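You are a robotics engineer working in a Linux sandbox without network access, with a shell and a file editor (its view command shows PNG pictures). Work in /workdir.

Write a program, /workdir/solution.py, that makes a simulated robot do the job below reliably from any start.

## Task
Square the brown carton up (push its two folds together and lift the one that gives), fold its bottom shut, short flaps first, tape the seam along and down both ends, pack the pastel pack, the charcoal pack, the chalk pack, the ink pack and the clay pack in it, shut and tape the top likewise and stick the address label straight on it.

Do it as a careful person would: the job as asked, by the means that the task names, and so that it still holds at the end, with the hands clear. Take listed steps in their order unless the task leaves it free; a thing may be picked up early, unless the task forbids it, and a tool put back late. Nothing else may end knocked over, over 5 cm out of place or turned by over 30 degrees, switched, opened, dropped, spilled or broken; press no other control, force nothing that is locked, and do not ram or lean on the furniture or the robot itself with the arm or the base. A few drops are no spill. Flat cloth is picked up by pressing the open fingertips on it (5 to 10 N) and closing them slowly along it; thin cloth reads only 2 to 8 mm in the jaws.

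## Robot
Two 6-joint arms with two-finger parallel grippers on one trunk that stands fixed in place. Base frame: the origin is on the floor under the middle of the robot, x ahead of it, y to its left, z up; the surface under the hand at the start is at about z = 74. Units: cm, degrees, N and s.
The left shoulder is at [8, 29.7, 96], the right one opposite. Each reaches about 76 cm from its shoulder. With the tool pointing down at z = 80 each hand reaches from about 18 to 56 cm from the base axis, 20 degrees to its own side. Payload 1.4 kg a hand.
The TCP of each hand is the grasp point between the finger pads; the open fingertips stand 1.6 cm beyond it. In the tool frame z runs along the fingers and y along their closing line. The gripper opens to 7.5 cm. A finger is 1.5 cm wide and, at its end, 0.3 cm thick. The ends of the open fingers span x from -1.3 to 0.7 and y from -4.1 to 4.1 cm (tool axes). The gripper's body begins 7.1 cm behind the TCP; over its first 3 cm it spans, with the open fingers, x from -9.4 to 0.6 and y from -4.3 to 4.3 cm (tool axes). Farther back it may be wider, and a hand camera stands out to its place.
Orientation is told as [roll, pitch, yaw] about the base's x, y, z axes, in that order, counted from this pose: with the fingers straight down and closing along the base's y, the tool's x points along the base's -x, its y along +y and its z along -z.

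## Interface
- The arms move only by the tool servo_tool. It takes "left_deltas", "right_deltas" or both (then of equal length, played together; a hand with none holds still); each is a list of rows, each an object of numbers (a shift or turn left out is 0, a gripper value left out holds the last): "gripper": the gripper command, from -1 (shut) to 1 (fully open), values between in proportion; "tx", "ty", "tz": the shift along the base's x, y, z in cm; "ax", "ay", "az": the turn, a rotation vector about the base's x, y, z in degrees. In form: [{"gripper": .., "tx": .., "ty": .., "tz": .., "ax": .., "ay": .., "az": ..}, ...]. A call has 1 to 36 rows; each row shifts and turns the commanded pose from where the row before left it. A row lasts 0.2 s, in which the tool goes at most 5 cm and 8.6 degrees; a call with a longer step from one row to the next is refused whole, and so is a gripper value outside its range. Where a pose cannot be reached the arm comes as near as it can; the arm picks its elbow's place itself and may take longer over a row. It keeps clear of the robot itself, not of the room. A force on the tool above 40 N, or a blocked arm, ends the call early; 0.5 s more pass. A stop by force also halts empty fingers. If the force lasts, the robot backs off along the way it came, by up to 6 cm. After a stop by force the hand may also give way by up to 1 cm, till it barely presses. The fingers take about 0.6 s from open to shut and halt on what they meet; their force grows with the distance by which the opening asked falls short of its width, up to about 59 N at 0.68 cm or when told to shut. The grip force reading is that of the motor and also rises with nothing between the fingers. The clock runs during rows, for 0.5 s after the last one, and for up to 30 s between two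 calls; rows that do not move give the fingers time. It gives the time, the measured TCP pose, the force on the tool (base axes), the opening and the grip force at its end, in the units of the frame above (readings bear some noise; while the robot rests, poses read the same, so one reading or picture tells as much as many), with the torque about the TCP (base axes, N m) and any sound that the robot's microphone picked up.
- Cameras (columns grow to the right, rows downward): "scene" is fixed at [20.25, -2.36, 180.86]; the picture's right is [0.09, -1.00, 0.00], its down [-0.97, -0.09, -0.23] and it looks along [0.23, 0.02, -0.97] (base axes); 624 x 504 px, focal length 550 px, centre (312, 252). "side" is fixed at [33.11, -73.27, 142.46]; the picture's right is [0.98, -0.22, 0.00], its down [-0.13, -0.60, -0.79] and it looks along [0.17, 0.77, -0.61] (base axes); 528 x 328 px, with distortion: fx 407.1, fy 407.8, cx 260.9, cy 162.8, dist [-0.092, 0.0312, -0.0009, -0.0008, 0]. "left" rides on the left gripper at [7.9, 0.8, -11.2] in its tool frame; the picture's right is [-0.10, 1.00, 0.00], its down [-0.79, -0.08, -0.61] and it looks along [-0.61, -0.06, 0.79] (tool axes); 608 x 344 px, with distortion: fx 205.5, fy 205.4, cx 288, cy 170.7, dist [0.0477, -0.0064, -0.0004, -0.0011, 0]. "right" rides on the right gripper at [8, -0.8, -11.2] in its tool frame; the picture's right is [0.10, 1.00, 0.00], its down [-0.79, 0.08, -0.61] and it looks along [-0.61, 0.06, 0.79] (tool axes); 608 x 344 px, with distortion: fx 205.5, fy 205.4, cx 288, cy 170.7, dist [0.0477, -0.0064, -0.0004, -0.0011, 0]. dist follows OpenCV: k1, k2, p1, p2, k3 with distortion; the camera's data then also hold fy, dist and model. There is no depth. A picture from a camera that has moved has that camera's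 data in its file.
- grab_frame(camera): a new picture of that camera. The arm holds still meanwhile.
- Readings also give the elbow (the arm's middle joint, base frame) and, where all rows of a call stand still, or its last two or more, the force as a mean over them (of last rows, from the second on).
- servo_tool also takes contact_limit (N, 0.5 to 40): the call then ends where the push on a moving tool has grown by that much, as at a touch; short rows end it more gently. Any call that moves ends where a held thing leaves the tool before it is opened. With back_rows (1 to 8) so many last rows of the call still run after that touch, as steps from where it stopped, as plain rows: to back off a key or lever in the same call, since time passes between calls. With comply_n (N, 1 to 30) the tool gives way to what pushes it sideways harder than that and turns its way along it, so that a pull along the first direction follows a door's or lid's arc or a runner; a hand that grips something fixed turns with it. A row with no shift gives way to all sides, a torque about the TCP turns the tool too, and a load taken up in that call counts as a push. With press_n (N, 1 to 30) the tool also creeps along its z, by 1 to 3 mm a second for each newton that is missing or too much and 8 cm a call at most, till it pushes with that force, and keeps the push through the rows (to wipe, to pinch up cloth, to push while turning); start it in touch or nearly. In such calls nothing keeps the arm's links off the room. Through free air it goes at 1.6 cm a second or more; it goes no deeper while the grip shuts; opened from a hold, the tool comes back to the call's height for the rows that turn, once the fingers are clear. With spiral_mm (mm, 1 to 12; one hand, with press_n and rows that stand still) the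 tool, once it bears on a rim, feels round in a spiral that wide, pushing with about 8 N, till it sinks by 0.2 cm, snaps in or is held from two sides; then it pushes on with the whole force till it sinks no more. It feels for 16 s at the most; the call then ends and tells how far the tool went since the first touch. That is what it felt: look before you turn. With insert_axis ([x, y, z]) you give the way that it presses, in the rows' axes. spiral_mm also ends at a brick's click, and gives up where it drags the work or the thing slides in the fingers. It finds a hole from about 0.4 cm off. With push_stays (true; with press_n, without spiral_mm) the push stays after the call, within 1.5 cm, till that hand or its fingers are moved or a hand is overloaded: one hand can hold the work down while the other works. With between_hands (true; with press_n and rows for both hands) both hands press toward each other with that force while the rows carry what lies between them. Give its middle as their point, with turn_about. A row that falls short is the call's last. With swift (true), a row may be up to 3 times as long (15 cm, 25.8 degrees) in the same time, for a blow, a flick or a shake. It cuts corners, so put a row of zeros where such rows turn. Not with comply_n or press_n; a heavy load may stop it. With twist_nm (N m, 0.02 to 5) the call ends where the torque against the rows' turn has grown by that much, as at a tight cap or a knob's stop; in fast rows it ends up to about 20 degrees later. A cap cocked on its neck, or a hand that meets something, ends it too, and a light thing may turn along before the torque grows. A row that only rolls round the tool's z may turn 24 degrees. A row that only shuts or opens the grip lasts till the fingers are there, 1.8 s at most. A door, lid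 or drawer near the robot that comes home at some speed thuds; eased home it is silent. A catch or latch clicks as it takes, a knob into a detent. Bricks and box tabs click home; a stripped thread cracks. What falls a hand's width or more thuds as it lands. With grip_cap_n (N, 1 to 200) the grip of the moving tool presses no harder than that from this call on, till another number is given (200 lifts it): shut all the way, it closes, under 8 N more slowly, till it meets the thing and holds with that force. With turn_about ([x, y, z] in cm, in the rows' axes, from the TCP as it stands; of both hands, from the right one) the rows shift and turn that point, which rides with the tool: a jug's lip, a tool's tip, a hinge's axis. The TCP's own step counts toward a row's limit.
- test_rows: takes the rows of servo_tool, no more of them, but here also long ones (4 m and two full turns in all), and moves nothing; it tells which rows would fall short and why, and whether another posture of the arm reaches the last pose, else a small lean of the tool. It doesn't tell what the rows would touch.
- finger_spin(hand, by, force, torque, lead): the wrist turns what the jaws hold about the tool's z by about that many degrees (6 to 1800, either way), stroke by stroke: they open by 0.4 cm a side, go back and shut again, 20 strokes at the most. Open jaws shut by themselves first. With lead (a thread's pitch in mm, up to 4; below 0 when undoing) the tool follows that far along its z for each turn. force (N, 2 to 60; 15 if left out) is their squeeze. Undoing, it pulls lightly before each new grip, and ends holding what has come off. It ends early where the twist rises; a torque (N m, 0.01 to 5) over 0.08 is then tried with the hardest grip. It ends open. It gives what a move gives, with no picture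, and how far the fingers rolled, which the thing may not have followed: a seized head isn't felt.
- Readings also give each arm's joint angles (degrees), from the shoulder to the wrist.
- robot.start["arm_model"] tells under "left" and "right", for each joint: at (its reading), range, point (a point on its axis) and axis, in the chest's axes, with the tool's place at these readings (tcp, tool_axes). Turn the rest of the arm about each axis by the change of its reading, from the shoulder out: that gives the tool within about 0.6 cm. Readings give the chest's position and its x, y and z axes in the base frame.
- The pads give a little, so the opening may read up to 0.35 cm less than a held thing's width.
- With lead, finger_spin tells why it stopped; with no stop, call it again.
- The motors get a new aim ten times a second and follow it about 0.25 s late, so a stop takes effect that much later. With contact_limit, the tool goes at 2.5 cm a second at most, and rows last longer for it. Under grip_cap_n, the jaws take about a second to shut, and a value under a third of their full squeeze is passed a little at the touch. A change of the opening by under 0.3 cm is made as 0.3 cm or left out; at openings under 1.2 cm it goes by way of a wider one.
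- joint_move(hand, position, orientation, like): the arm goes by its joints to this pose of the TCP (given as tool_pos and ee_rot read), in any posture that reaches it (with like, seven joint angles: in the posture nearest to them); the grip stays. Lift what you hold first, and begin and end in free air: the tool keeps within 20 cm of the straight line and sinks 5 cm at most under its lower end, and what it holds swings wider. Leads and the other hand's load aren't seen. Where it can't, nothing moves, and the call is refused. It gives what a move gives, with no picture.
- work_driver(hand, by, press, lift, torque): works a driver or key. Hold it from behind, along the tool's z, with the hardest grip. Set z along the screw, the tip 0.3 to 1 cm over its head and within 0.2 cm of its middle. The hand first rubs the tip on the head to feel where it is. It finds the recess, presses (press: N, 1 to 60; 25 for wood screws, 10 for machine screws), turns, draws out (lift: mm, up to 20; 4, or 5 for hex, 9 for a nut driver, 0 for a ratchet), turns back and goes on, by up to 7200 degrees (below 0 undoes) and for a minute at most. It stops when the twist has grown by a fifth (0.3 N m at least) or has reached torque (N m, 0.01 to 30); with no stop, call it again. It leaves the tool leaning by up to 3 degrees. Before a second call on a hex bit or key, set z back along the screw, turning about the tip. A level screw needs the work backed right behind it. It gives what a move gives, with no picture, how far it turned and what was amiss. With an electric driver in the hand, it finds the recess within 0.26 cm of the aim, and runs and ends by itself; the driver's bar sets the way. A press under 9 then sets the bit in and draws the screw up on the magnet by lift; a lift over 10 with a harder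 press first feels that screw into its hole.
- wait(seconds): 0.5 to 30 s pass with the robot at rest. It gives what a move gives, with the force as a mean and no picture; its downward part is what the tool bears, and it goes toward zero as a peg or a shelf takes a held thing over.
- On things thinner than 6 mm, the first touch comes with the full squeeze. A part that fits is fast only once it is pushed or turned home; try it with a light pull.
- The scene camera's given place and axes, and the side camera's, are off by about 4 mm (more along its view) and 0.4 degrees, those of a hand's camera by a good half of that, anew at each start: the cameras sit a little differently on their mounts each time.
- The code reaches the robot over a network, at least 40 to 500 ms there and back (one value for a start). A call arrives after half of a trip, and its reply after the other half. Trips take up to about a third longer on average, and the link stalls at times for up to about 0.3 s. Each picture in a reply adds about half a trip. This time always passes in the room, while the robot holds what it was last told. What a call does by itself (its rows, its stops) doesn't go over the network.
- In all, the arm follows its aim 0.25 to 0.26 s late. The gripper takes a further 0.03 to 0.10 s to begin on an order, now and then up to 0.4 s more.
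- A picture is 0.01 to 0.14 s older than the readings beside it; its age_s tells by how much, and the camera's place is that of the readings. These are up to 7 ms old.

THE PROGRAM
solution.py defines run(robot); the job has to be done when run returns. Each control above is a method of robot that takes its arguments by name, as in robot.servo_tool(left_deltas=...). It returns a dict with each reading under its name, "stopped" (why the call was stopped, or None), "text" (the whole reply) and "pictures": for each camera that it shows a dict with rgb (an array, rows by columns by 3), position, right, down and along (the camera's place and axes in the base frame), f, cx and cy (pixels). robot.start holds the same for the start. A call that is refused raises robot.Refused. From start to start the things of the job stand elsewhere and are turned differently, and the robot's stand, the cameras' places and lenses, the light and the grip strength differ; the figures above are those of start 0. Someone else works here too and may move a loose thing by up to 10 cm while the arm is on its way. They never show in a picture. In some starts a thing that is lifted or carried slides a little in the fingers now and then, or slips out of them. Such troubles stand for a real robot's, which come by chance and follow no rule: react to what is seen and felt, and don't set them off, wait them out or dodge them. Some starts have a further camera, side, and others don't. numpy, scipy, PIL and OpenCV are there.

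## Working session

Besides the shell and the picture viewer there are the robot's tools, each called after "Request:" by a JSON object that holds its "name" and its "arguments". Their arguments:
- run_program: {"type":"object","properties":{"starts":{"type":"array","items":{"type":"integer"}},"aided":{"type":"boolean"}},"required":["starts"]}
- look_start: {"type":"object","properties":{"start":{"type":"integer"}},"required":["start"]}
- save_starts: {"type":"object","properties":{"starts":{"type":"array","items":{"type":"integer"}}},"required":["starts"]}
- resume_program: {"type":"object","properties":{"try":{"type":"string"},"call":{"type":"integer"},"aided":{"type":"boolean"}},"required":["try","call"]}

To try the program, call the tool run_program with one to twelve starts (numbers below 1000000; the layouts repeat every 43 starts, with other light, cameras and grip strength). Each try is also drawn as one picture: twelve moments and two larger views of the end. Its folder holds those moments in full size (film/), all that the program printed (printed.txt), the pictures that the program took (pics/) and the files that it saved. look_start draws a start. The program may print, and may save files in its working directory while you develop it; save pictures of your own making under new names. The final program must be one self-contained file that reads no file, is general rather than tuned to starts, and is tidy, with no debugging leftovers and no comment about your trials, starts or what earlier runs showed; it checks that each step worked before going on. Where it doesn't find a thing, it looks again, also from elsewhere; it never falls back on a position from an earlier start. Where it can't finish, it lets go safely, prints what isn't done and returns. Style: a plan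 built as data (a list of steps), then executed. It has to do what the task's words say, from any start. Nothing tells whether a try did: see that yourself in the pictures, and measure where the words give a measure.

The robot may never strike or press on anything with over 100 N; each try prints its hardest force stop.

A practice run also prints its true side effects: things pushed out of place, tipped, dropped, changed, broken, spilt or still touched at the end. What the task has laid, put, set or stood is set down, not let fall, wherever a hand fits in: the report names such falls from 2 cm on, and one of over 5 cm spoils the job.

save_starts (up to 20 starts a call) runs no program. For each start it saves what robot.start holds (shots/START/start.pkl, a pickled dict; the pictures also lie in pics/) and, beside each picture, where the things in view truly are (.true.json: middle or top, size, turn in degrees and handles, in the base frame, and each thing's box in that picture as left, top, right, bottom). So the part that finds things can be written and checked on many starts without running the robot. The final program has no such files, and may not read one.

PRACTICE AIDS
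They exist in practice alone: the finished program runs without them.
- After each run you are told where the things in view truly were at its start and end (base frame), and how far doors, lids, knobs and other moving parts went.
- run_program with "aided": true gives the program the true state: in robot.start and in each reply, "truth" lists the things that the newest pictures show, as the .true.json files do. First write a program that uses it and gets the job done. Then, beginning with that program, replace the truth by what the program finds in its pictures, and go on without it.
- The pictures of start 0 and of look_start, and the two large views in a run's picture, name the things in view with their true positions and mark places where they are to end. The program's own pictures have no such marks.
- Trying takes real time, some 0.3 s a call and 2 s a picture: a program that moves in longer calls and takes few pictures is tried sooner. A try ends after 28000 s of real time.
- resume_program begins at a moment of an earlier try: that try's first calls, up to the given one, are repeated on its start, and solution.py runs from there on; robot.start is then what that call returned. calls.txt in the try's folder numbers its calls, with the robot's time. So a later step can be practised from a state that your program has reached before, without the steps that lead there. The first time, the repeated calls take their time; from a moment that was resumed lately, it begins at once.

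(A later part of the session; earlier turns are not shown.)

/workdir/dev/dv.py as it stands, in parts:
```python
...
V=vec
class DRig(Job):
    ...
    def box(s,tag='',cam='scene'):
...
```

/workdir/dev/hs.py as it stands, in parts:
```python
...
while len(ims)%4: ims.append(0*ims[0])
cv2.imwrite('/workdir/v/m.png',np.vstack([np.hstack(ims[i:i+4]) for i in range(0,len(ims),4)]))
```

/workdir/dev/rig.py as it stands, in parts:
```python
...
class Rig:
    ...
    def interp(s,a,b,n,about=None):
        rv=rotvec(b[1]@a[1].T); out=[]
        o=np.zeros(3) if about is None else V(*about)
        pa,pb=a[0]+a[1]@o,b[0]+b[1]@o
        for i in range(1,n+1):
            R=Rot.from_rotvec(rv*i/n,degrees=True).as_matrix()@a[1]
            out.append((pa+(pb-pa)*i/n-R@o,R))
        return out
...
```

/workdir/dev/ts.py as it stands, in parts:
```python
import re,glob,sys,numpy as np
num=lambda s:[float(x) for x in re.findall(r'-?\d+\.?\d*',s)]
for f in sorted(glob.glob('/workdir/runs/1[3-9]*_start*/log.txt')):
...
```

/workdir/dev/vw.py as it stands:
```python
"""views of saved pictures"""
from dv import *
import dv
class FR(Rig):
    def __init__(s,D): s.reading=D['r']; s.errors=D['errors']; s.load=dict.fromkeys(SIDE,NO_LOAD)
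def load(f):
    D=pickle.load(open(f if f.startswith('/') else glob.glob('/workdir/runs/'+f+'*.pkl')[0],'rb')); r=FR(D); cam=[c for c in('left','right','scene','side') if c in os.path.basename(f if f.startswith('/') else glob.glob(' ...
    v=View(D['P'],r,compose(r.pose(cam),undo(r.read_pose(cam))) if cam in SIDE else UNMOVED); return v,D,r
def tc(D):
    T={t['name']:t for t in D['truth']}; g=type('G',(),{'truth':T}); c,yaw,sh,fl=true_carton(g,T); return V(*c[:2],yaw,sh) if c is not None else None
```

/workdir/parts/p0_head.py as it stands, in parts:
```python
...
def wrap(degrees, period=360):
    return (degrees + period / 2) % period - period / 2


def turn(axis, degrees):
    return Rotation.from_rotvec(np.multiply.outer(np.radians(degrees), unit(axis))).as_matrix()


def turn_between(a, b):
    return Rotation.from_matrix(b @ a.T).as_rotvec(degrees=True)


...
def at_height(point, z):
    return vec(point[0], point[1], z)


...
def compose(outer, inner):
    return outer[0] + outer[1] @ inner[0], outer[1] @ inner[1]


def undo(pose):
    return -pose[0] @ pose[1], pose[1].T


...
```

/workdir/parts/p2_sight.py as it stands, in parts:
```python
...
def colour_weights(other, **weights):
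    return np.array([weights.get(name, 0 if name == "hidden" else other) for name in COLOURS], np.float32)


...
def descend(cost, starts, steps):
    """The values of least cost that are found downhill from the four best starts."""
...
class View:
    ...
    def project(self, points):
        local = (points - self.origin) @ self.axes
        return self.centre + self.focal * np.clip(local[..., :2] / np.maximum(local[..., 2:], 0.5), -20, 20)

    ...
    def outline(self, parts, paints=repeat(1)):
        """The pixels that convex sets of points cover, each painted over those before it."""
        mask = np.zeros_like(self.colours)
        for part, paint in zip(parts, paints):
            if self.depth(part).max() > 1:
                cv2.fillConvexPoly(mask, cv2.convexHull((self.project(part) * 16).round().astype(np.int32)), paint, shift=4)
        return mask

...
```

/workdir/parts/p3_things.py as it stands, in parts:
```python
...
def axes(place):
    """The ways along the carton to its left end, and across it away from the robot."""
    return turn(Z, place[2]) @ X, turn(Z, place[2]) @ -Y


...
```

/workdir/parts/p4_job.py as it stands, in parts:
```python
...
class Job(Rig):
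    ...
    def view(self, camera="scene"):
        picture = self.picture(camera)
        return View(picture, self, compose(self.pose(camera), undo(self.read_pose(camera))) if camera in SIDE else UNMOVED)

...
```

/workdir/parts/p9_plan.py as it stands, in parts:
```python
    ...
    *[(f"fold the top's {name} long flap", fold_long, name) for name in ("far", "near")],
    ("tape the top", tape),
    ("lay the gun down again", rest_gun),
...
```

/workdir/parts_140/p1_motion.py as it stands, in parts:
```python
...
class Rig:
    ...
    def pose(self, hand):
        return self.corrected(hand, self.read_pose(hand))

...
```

```bash
cd /workdir/dev; export OMP_NUM_THREADS=1; cat > hd.py <<'E'
"""data set of sights"""
from vw import *
import re
out=[]
for f in sorted(glob.glob('/workdir/runs/1[3-9]*_start*/log.txt')):
    run=f.split('/')[-2]
    if int(run.split('_')[0])<136: continue
    T=open(f).read(); S=[(int(m[1]),m[2]) for m in re.finditer(r'\[(\d+) t\d+\] sight (\S+)',T)]
    if not S: continue
    want=dict(S); box=None; k=0
    for p in sorted(glob.glob('/workdir/runs/%s/p*_scene.pkl'%run)):
        D=pickle.load(open(p,'rb'))
        if not D['truth']: break
        b=tc(D)
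        if b is not None and b[2]==b[2]: box=b
        if D['n'] in want:
            G=[t for t in D['truth'] if t['name']=='red tape gun']
            if not G: continue
            r=FR(D); gun=compose(r.pose('right'),undo(REVERSED)); est=D['places']['carton']; along,across=axes(est)
            H=V(*G[0]['handles'][0]); d=V(*G[0]['centre'])-H
            # rotate the nominal gun so that its handle-centre line matches
            local=turn(Z,-8.47+18.9)@X*9.51; a=gun[1]@local; R=Rotation.align_vectors([d],[a])[0].as_matrix()@gun[1]
            roller=H+R@ROLLER; tb=V(*box[:2],est[2]+wrap(box[2]-est[2],180)); T_=(roller-at_height(tb,0))@axes(tb)[1]
            nominal=gun[0]+gun[1]@ROLLER; at=(nominal-at_height(est,0))@across; s=(nominal-at_height(est,0))@along
            out.append(dict(p=p,run=run,n=D['n'],T=T_,at=at,s=s,seen=want[D['n']],true_roller=roller,true_box=tb,est=est,nominal=nominal,H=H,R=R))
pickle.dump(out,open('sights.pkl','wb')); print(len(out))
E
time python3 hd.py; cat > hd2.py <<'E'
import pickle,numpy as np
S=[s for s in pickle.load(open('sights.pkl','rb')) if s['seen']!='None']
for name,sel in (('first',lambda s:s['s']<-10),('later',lambda s:s['s']>-10)):
    for top in (0,1):
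        Q=[s for s in S if sel(s) and abs(s['T']-s['at'])<4 and (s['nominal'][2]<(95 if name=='first' else 90))==top]
        e=np.array([s['at']+float(s['seen'])-s['T'] for s in Q]); o=np.array([s['T']-s['at'] for s in Q])
        print(name,top,len(e),'err mean %.2f sd %.2f'%(e.mean(),e.std()),np.percentile(e,(0,5,95,100)).round(1),' true offset mean %.2f sd %.2f'%(o.mean(),o.std()),np.percentile(o,(0,5,95,100)).round(1))
E
python3 hd2.py
```

```text
371
first 0 10 err mean -0.59 sd 0.65 [-1.9 -1.8 -0.   0.1]  true offset mean -0.25 sd 0.88 [-1.9 -1.5  0.9  1.2]
first 1 83 err mean -0.29 sd 0.86 [-3.  -1.9  1.   1.7]  true offset mean -0.85 sd 0.81 [-2.5 -2.1  0.4  0.8]
later 0 150 err mean -0.12 sd 0.44 [-1.1 -0.7  0.6  1.8]  true offset mean -0.92 sd 0.75 [-2.5 -1.9  0.4  0.8]
later 1 123 err mean -0.15 sd 0.57 [-4.5 -0.8  0.6  1.8]  true offset mean -0.79 sd 0.87 [-3.3 -2.   0.4  3.5]
real	0m13.418s
user	0m3.640s
sys	0m3.081s
```

```bash
cd /workdir/dev; export OMP_NUM_THREADS=1; cat > hd3.py <<'E'
from vw import *
S=[s for s in pickle.load(open('sights.pkl','rb')) if s['s']<-10]
ims=[]
for s in S[int(sys.argv[1])::8][:12]:
    v,D,r=load(s['p']); shift=at_height(s['est'][:2]-s['true_box'][:2],0); P=(s['H']+shift,s['R'])
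    k=4; im=cv2.resize(v.rgb[:,:,::-1],None,fx=k,fy=k,interpolation=cv2.INTER_CUBIC)
    for (part,_),c in zip(GUN_PARTS,((0,255,0),(0,0,255),None,(0,255,255))):
        if c: cv2.polylines(im,[cv2.convexHull(((v.project(P[0]+part@P[1].T)+0.5)*k).astype(np.int32))],True,c,1)
    c=(v.project(P[0]+P[1]@ROLL)*k).astype(int); im=cv2.copyMakeBorder(im,300,300,300,300,0)[c[1]+150:c[1]+550,c[0]+80:c[0]+540].copy()
    cv2.putText(im,'%s %.1f'%(s['run'],s['at']+float(s['seen'])-s['T']),(3,14),0,0.5,(0,255,255),1); ims.append(im)
cv2.imwrite('/workdir/v/m.png',np.vstack([np.hstack(ims[i:i+4]) for i in range(0,len(ims),4)]))
E
python3 hd3.py 2
```

```text
(no output)
```

View /workdir/v/m.png

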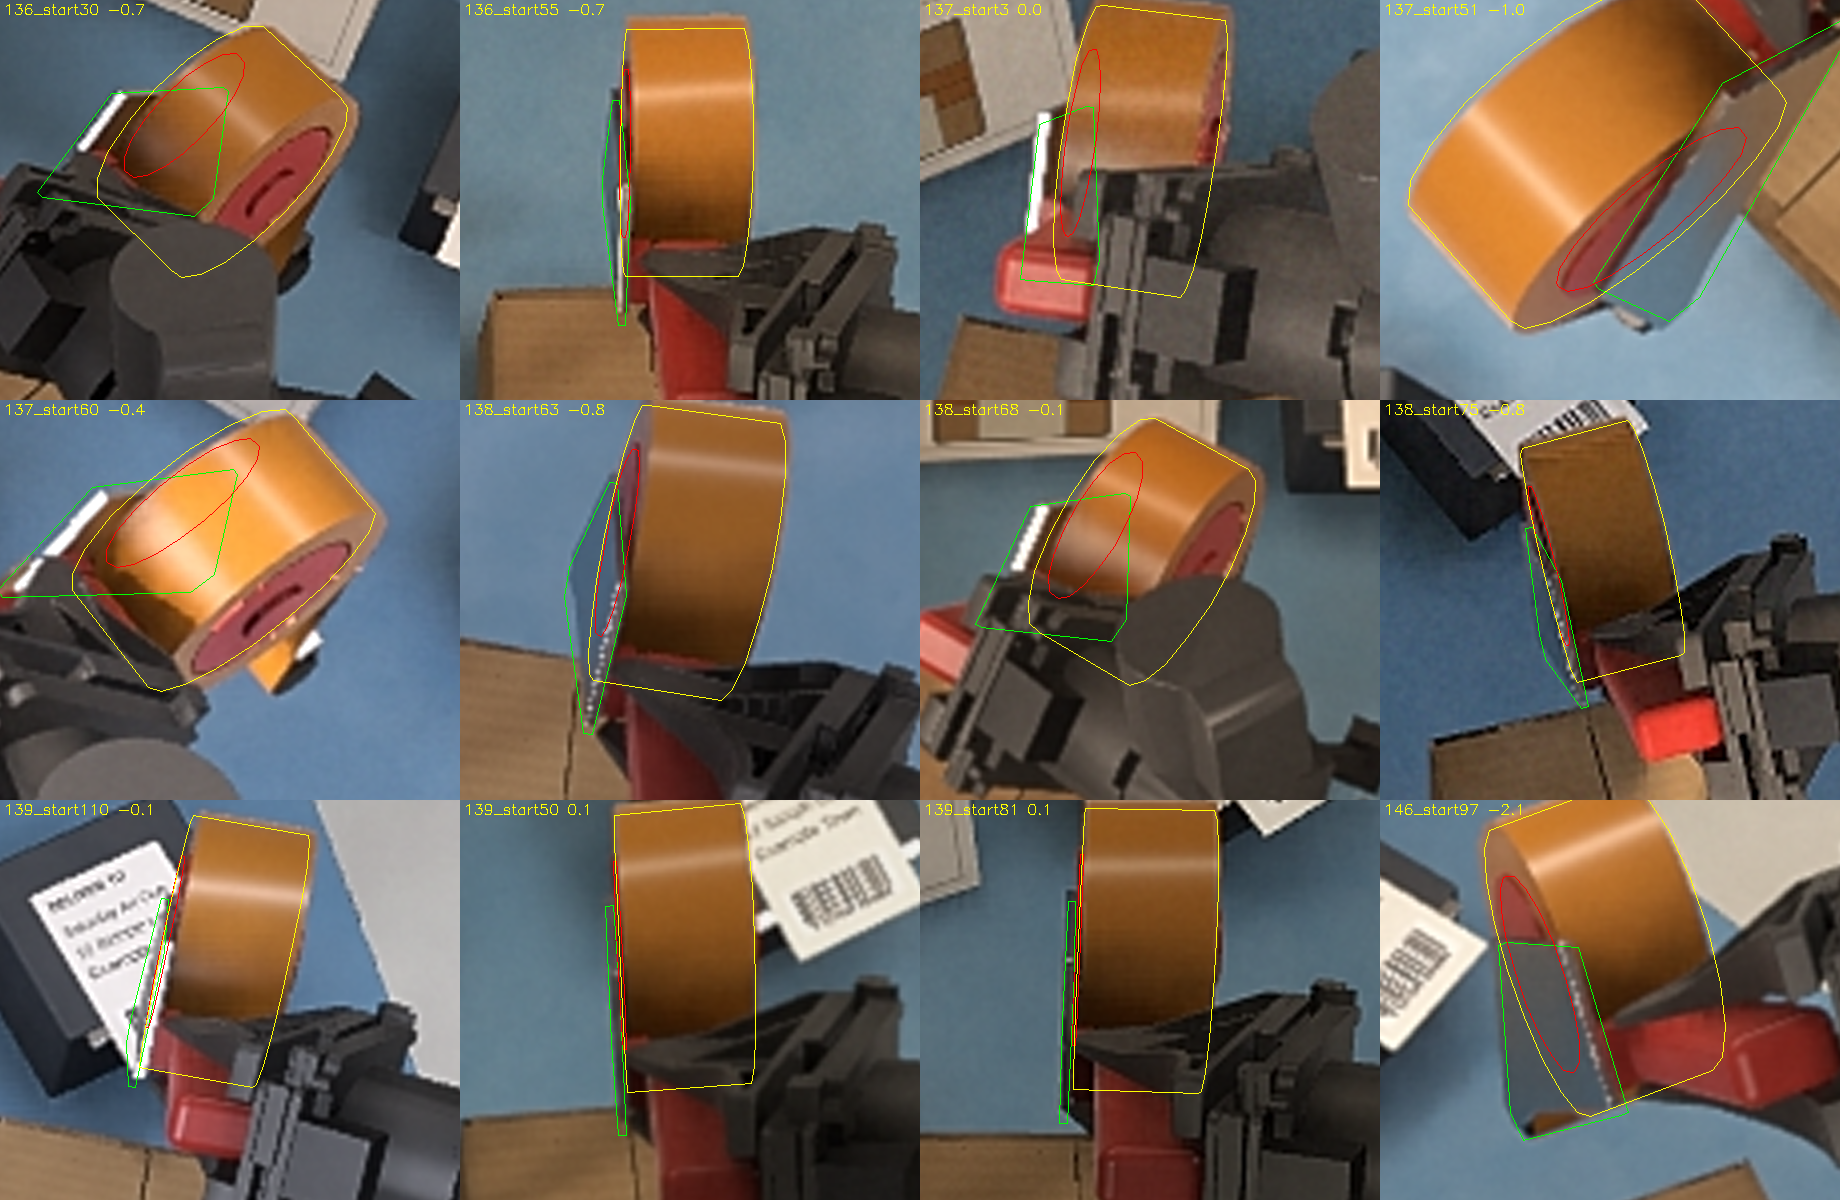

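```bash
cd /workdir/dev; export OMP_NUM_THREADS=1; cat > hd4.py <<'E'
from vw import *
S=[s for s in pickle.load(open('sights.pkl','rb')) if abs(s['T']-s['at'])<3.2 and s['seen']!='None']
for s in S:
    v,D,r=load(s['p']); gun=compose(r.pose('right'),undo(REVERSED)); A=np.array([*axes(s['est']),Z]); shift=at_height(s['est'][:2]-s['true_box'][:2],0)
    v.rgb=None; s.update(view=v,gun=gun,A=A,dH=A@(s['H']+shift-gun[0]),dRoll=A@(s['H']+shift+s['R']@ROLL-gun[0]-gun[1]@ROLL),dRoller=A@(s['true_roller']+shift-s['nominal']),rot=A@turn_between(gun[1],s['R']))
pickle.dump(S,open('sights2.pkl','wb'))
for name,sel in (('first',lambda s:s['s']<-10),('later',lambda s:s['s']>-10)):
    Q=[s for s in S if sel(s)]
    for k in('dH','dRoll','dRoller','rot'): a=np.array([s[k] for s in Q]); print(name,k,a.mean(0),a.std(0))
    y=np.array([s['dRoller'][1] for s in Q]); x=np.array([(s['dRoll'][1],1) for s in Q]); c=np.linalg.lstsq(x,y,rcond=None)[0]; print('regress',c,(x@c-y).std())
    e=np.array([s['T']-s['at']-s['dRoller'][1] for s in Q]); print('carton yaw part',e.mean(),e.std())
E
time python3 hd4.py
```

```text
first dH [ 0.22  0.15 -0.56] [0.5  0.31 0.4 ]
first dRoll [ 0.25 -0.41 -0.54] [0.49 0.54 0.41]
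first dRoller [ 0.29 -0.79 -0.51] [0.49 0.76 0.41]
first rot [ 1.52  0.03 -1.89] [1.   0.44 1.24]
regress [ 1.39 -0.23] 0.14277610027922483
carton yaw part 0.009663251736722302 0.3324437294638228
later dH [ 0.14  0.1  -0.5 ] [0.38 0.38 0.35]
later dRoll [-0.   -0.47 -0.33] [0.37 0.56 0.36]
later dRoller [-0.2  -0.87 -0.3 ] [0.37 0.77 0.36]
later rot [ 1.74 -0.96 -1.74] [1.12 0.46 1.13]
regress [ 1.34 -0.24] 0.1685887139669456
carton yaw part 0.004682271823324818 0.12558334465540594
real	0m55.092s
user	0m49.598s
sys	0m4.713s
```

```bash
cd /workdir/dev; export OMP_NUM_THREADS=1; cat > hd5.py <<'E'
from vw import *
S=pickle.load(open('sights2.pkl','rb'))
def fit(view,gun,along,across,W,droop=1,prior=(10,3),parts=GUN_PARTS,dz=0.45):
    order = 1 if (view.origin - gun[0]) @ gun[1][:, 2] > 0 else -1
    def painted(values):
        shape=[gun[0]+part@gun[1].T+values[0]*along-dz*Z+np.outer(np.interp(part[:,0],(-13,26),(0.62,1.07*values[1]-0.04)),across) for part,_ in parts]
        return view.outline(shape[::order],[p for _,p in parts][::order])
    def cost(values):
        paints=painted(values); left, top, wide, high = cv2.boundingRect(paints); box = np.s_[top:top + high, left:left + wide]
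        return prior[0]*values[0]**2+prior[1]*(values[1]+0.8)**2-W[paints[box], view.colours[box]].sum()
    best=descend(cost,[(s,b) for s in(-1,0,1) for b in(-3,-1,1)],(1,1)); paints=painted(best)*(view.colours!=HIDDEN); m=W[TAPE,view.colours[paints==TAPE]]
    return best[1],np.mean(m>0),len(m)
red=colour_weights(-1.5, red=2, orange=-0.5)
V_={'fallen':dict(W=np.array([0*red,0*red,red,colour_weights(-1, orange=1, brown=0.1, yellow=-0.4),red])),
 'soft':dict(W=np.array([0*red,colour_weights(0,orange=-1,red=-1),colour_weights(-0.3,red=1,mat=-1),colour_weights(0,orange=1,yellow=1,mat=-1),colour_weights(0,red=1,mat=-1)])),
 'softb':dict(W=np.array([0*red,colour_weights(0,orange=-1,red=-1),colour_weights(-0.5,red=1,mat=-1),colour_weights(-0.7,orange=1,yellow=1,brown=0,red=0,mat=-1),colour_weights(0,red=1,mat=-1)])),
 'nohandle':dict(W=np.array([0*red,colour_weights(0,orange=-1,red=-1),colour_weights(-0.5,red=1,mat=-1),colour_weights(-0.7,orange=1,yellow=1,brown=0,red=0,mat=-1),0*red])),
}
if __name__=='__main__':
  for n,kw in V_.items():
    R=np.array([fit(s['view'],s['gun'],*s['A'][:2],**kw) for s in S]); e=R[:,0]-[s['dRoller'][1] for s in S]; f=np.array([s['s']<-10 for s in S])
    for nm,m in(('first',f),('later',~f)): print(n,nm,'%.2f sd %.2f'%(e[m].mean(),e[m].std()),np.percentile(e[m],(0,5,95,100)),'share',np.percentile(R[m,1],(0,5,50)),R[m,2].min())
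    print([(S[i]['run'],S[i]['n'],round(e[i],1)) for i in np.argsort(-abs(e))[:6]])
E
time python3 hd5.py
```

```text
fallen first -0.04 sd 0.32 [-0.95 -0.5   0.53  0.94] share [0.65 0.85 0.95] 659.0
fallen later -0.01 sd 0.37 [-1.1  -0.55  0.55  2.74] share [0.71 0.83 0.98] 445.0
[('138_start68', 984, np.float64(2.7)), ('146_start86', 260, np.float64(1.2)), ('138_start76', 310, np.float64(1.1)), ('138_start76', 304, np.float64(1.1)), ('138_start68', 808, np.float64(-1.1)), ('138_start76', 307, np.float64(1.1))]
soft first 0.07 sd 0.34 [-0.77 -0.42  0.67  0.96] share [0.46 0.5  0.7 ] 682.0
soft later 0.08 sd 0.43 [-1.2  -0.47  0.63  2.79] share [0.49 0.58 0.79] 480.0
[('138_start68', 984, np.float64(2.8)), ('146_start86', 256, np.float64(2.0)), ('139_start81', 312, np.float64(1.8)), ('139_start81', 315, np.float64(1.7)), ('146_start86', 258, np.float64(1.4)), ('146_start86', 260, np.float64(1.3))]
softb first 0.03 sd 0.34 [-0.9  -0.53  0.61  0.95] share [0.47 0.51 0.71] 648.0
softb later 0.05 sd 0.42 [-1.19 -0.49  0.6   2.81] share [0.49 0.58 0.79] 508.0
[('138_start68', 984, np.float64(2.8)), ('146_start86', 256, np.float64(2.0)), ('139_start81', 312, np.float64(1.7)), ('146_start86', 258, np.float64(1.4)), ('146_start86', 260, np.float64(1.3)), ('138_start68', 808, np.float64(-1.2))]
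nohandle first 0.03 sd 0.32 [-0.86 -0.46  0.57  0.94] share [0.47 0.51 0.71] 648.0
nohandle later 0.05 sd 0.41 [-1.16 -0.53  0.59  2.79] share [0.49 0.58 0.79] 509.0
[('138_start68', 984, np.float64(2.8)), ('146_start86', 256, np.float64(1.9)), ('139_start81', 312, np.float64(1.7)), ('146_start86', 258, np.float64(1.2)), ('146_start86', 260, np.float64(1.2)), ('138_start76', 310, np.float64(1.2))]
real	1m17.612s
user	1m17.327s
sys	0m0.144s
```

```bash
cd /workdir/dev; export OMP_NUM_THREADS=1; cat > hd6.py <<'E'
from hd5 import *
import re
num=lambda s:[float(x) for x in re.findall(r'-?\d+\.?\d*',s)]
out=[]
for s in S:
    if s['s']>-10 or s['run'][:3] not in('137','138','139'): continue
    T=open('/workdir/runs/%s/log.txt'%s['run']).read(); i=T.index('[%d t'%s['n']+'',0); seg=T[re.search(r'\[%d t\d+\] sight'%s['n'],T).start():].split('=====')[0]
    top='tape the top' in T[:i].split('=====')[-1]
    rows=[(num(m[1]),num(m[2]),num(m[3])) for m in re.finditer(r'roller \[(.*?)\] \[(.*?)\] .*?true \[(.*?)\]',seg)]
    k=fit(s['view'],s['gun'],*s['A'][:2],**V_['fallen'])[0]; used=-0.7+0.8*(np.clip(float(s['seen']),-3.5,2)+0.7)+0.7*(top and s['run'][:3]=='139')
    G=[[r for r in rows if r[0][0]<-10 and len(r[0])==5 and r[0][4]==3 and lo<r[1][1]<hi] for lo,hi in((-9,-5),(-5,-1))]+[[r for r in rows if r[0][2]==69 and lo<r[0][0]<hi and len(r[0])==5] for lo,hi in((-12,-7.5),(-7.5,0))]+[[r for r in rows if r[0][0]==-1]]
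    if all(G) and len(rows)<45: out.append([top]+[np.mean([r[2][2] for r in g])+used-k for g in G]+[np.mean([r[2][2] for r in g])+used-(-0.8+0.85*(k+0.8)) for g in G])
out=np.array(out)
for top in(0,1):
    a=out[(out[:,0]==top)&(abs(out[:,1])<3),1:]; print(top,len(a),'\n',a.mean(0),'\n',a.std(0),'\n',a.min(0),'\n',a.max(0))
E
time python3 hd6.py
```

```text
0 35 
 [-0.21 -0.12 -0.08  0.05  0.29 -0.23 -0.13 -0.09  0.03  0.27] 
 [0.79 0.68 0.62 0.5  0.42 0.77 0.66 0.61 0.48 0.41] 
 [-1.69 -1.83 -2.29 -1.54 -1.29 -1.7  -1.83 -2.3  -1.55 -1.3 ] 
 [1.85 1.75 1.27 1.25 0.95 1.89 1.79 1.19 1.29 0.99]
1 29 
 [0.23 0.27 0.21 0.33 0.46 0.24 0.28 0.22 0.34 0.47] 
 [0.68 0.5  0.54 0.42 0.35 0.67 0.48 0.54 0.43 0.36] 
 [-1.09 -0.69 -0.82 -0.27 -0.22 -0.96 -0.57 -0.73 -0.28 -0.23] 
 [2.06 1.43 1.41 1.41 1.36 2.15 1.52 1.5  1.5  1.45]
real	0m6.532s
user	0m6.208s
sys	0m0.200s
```

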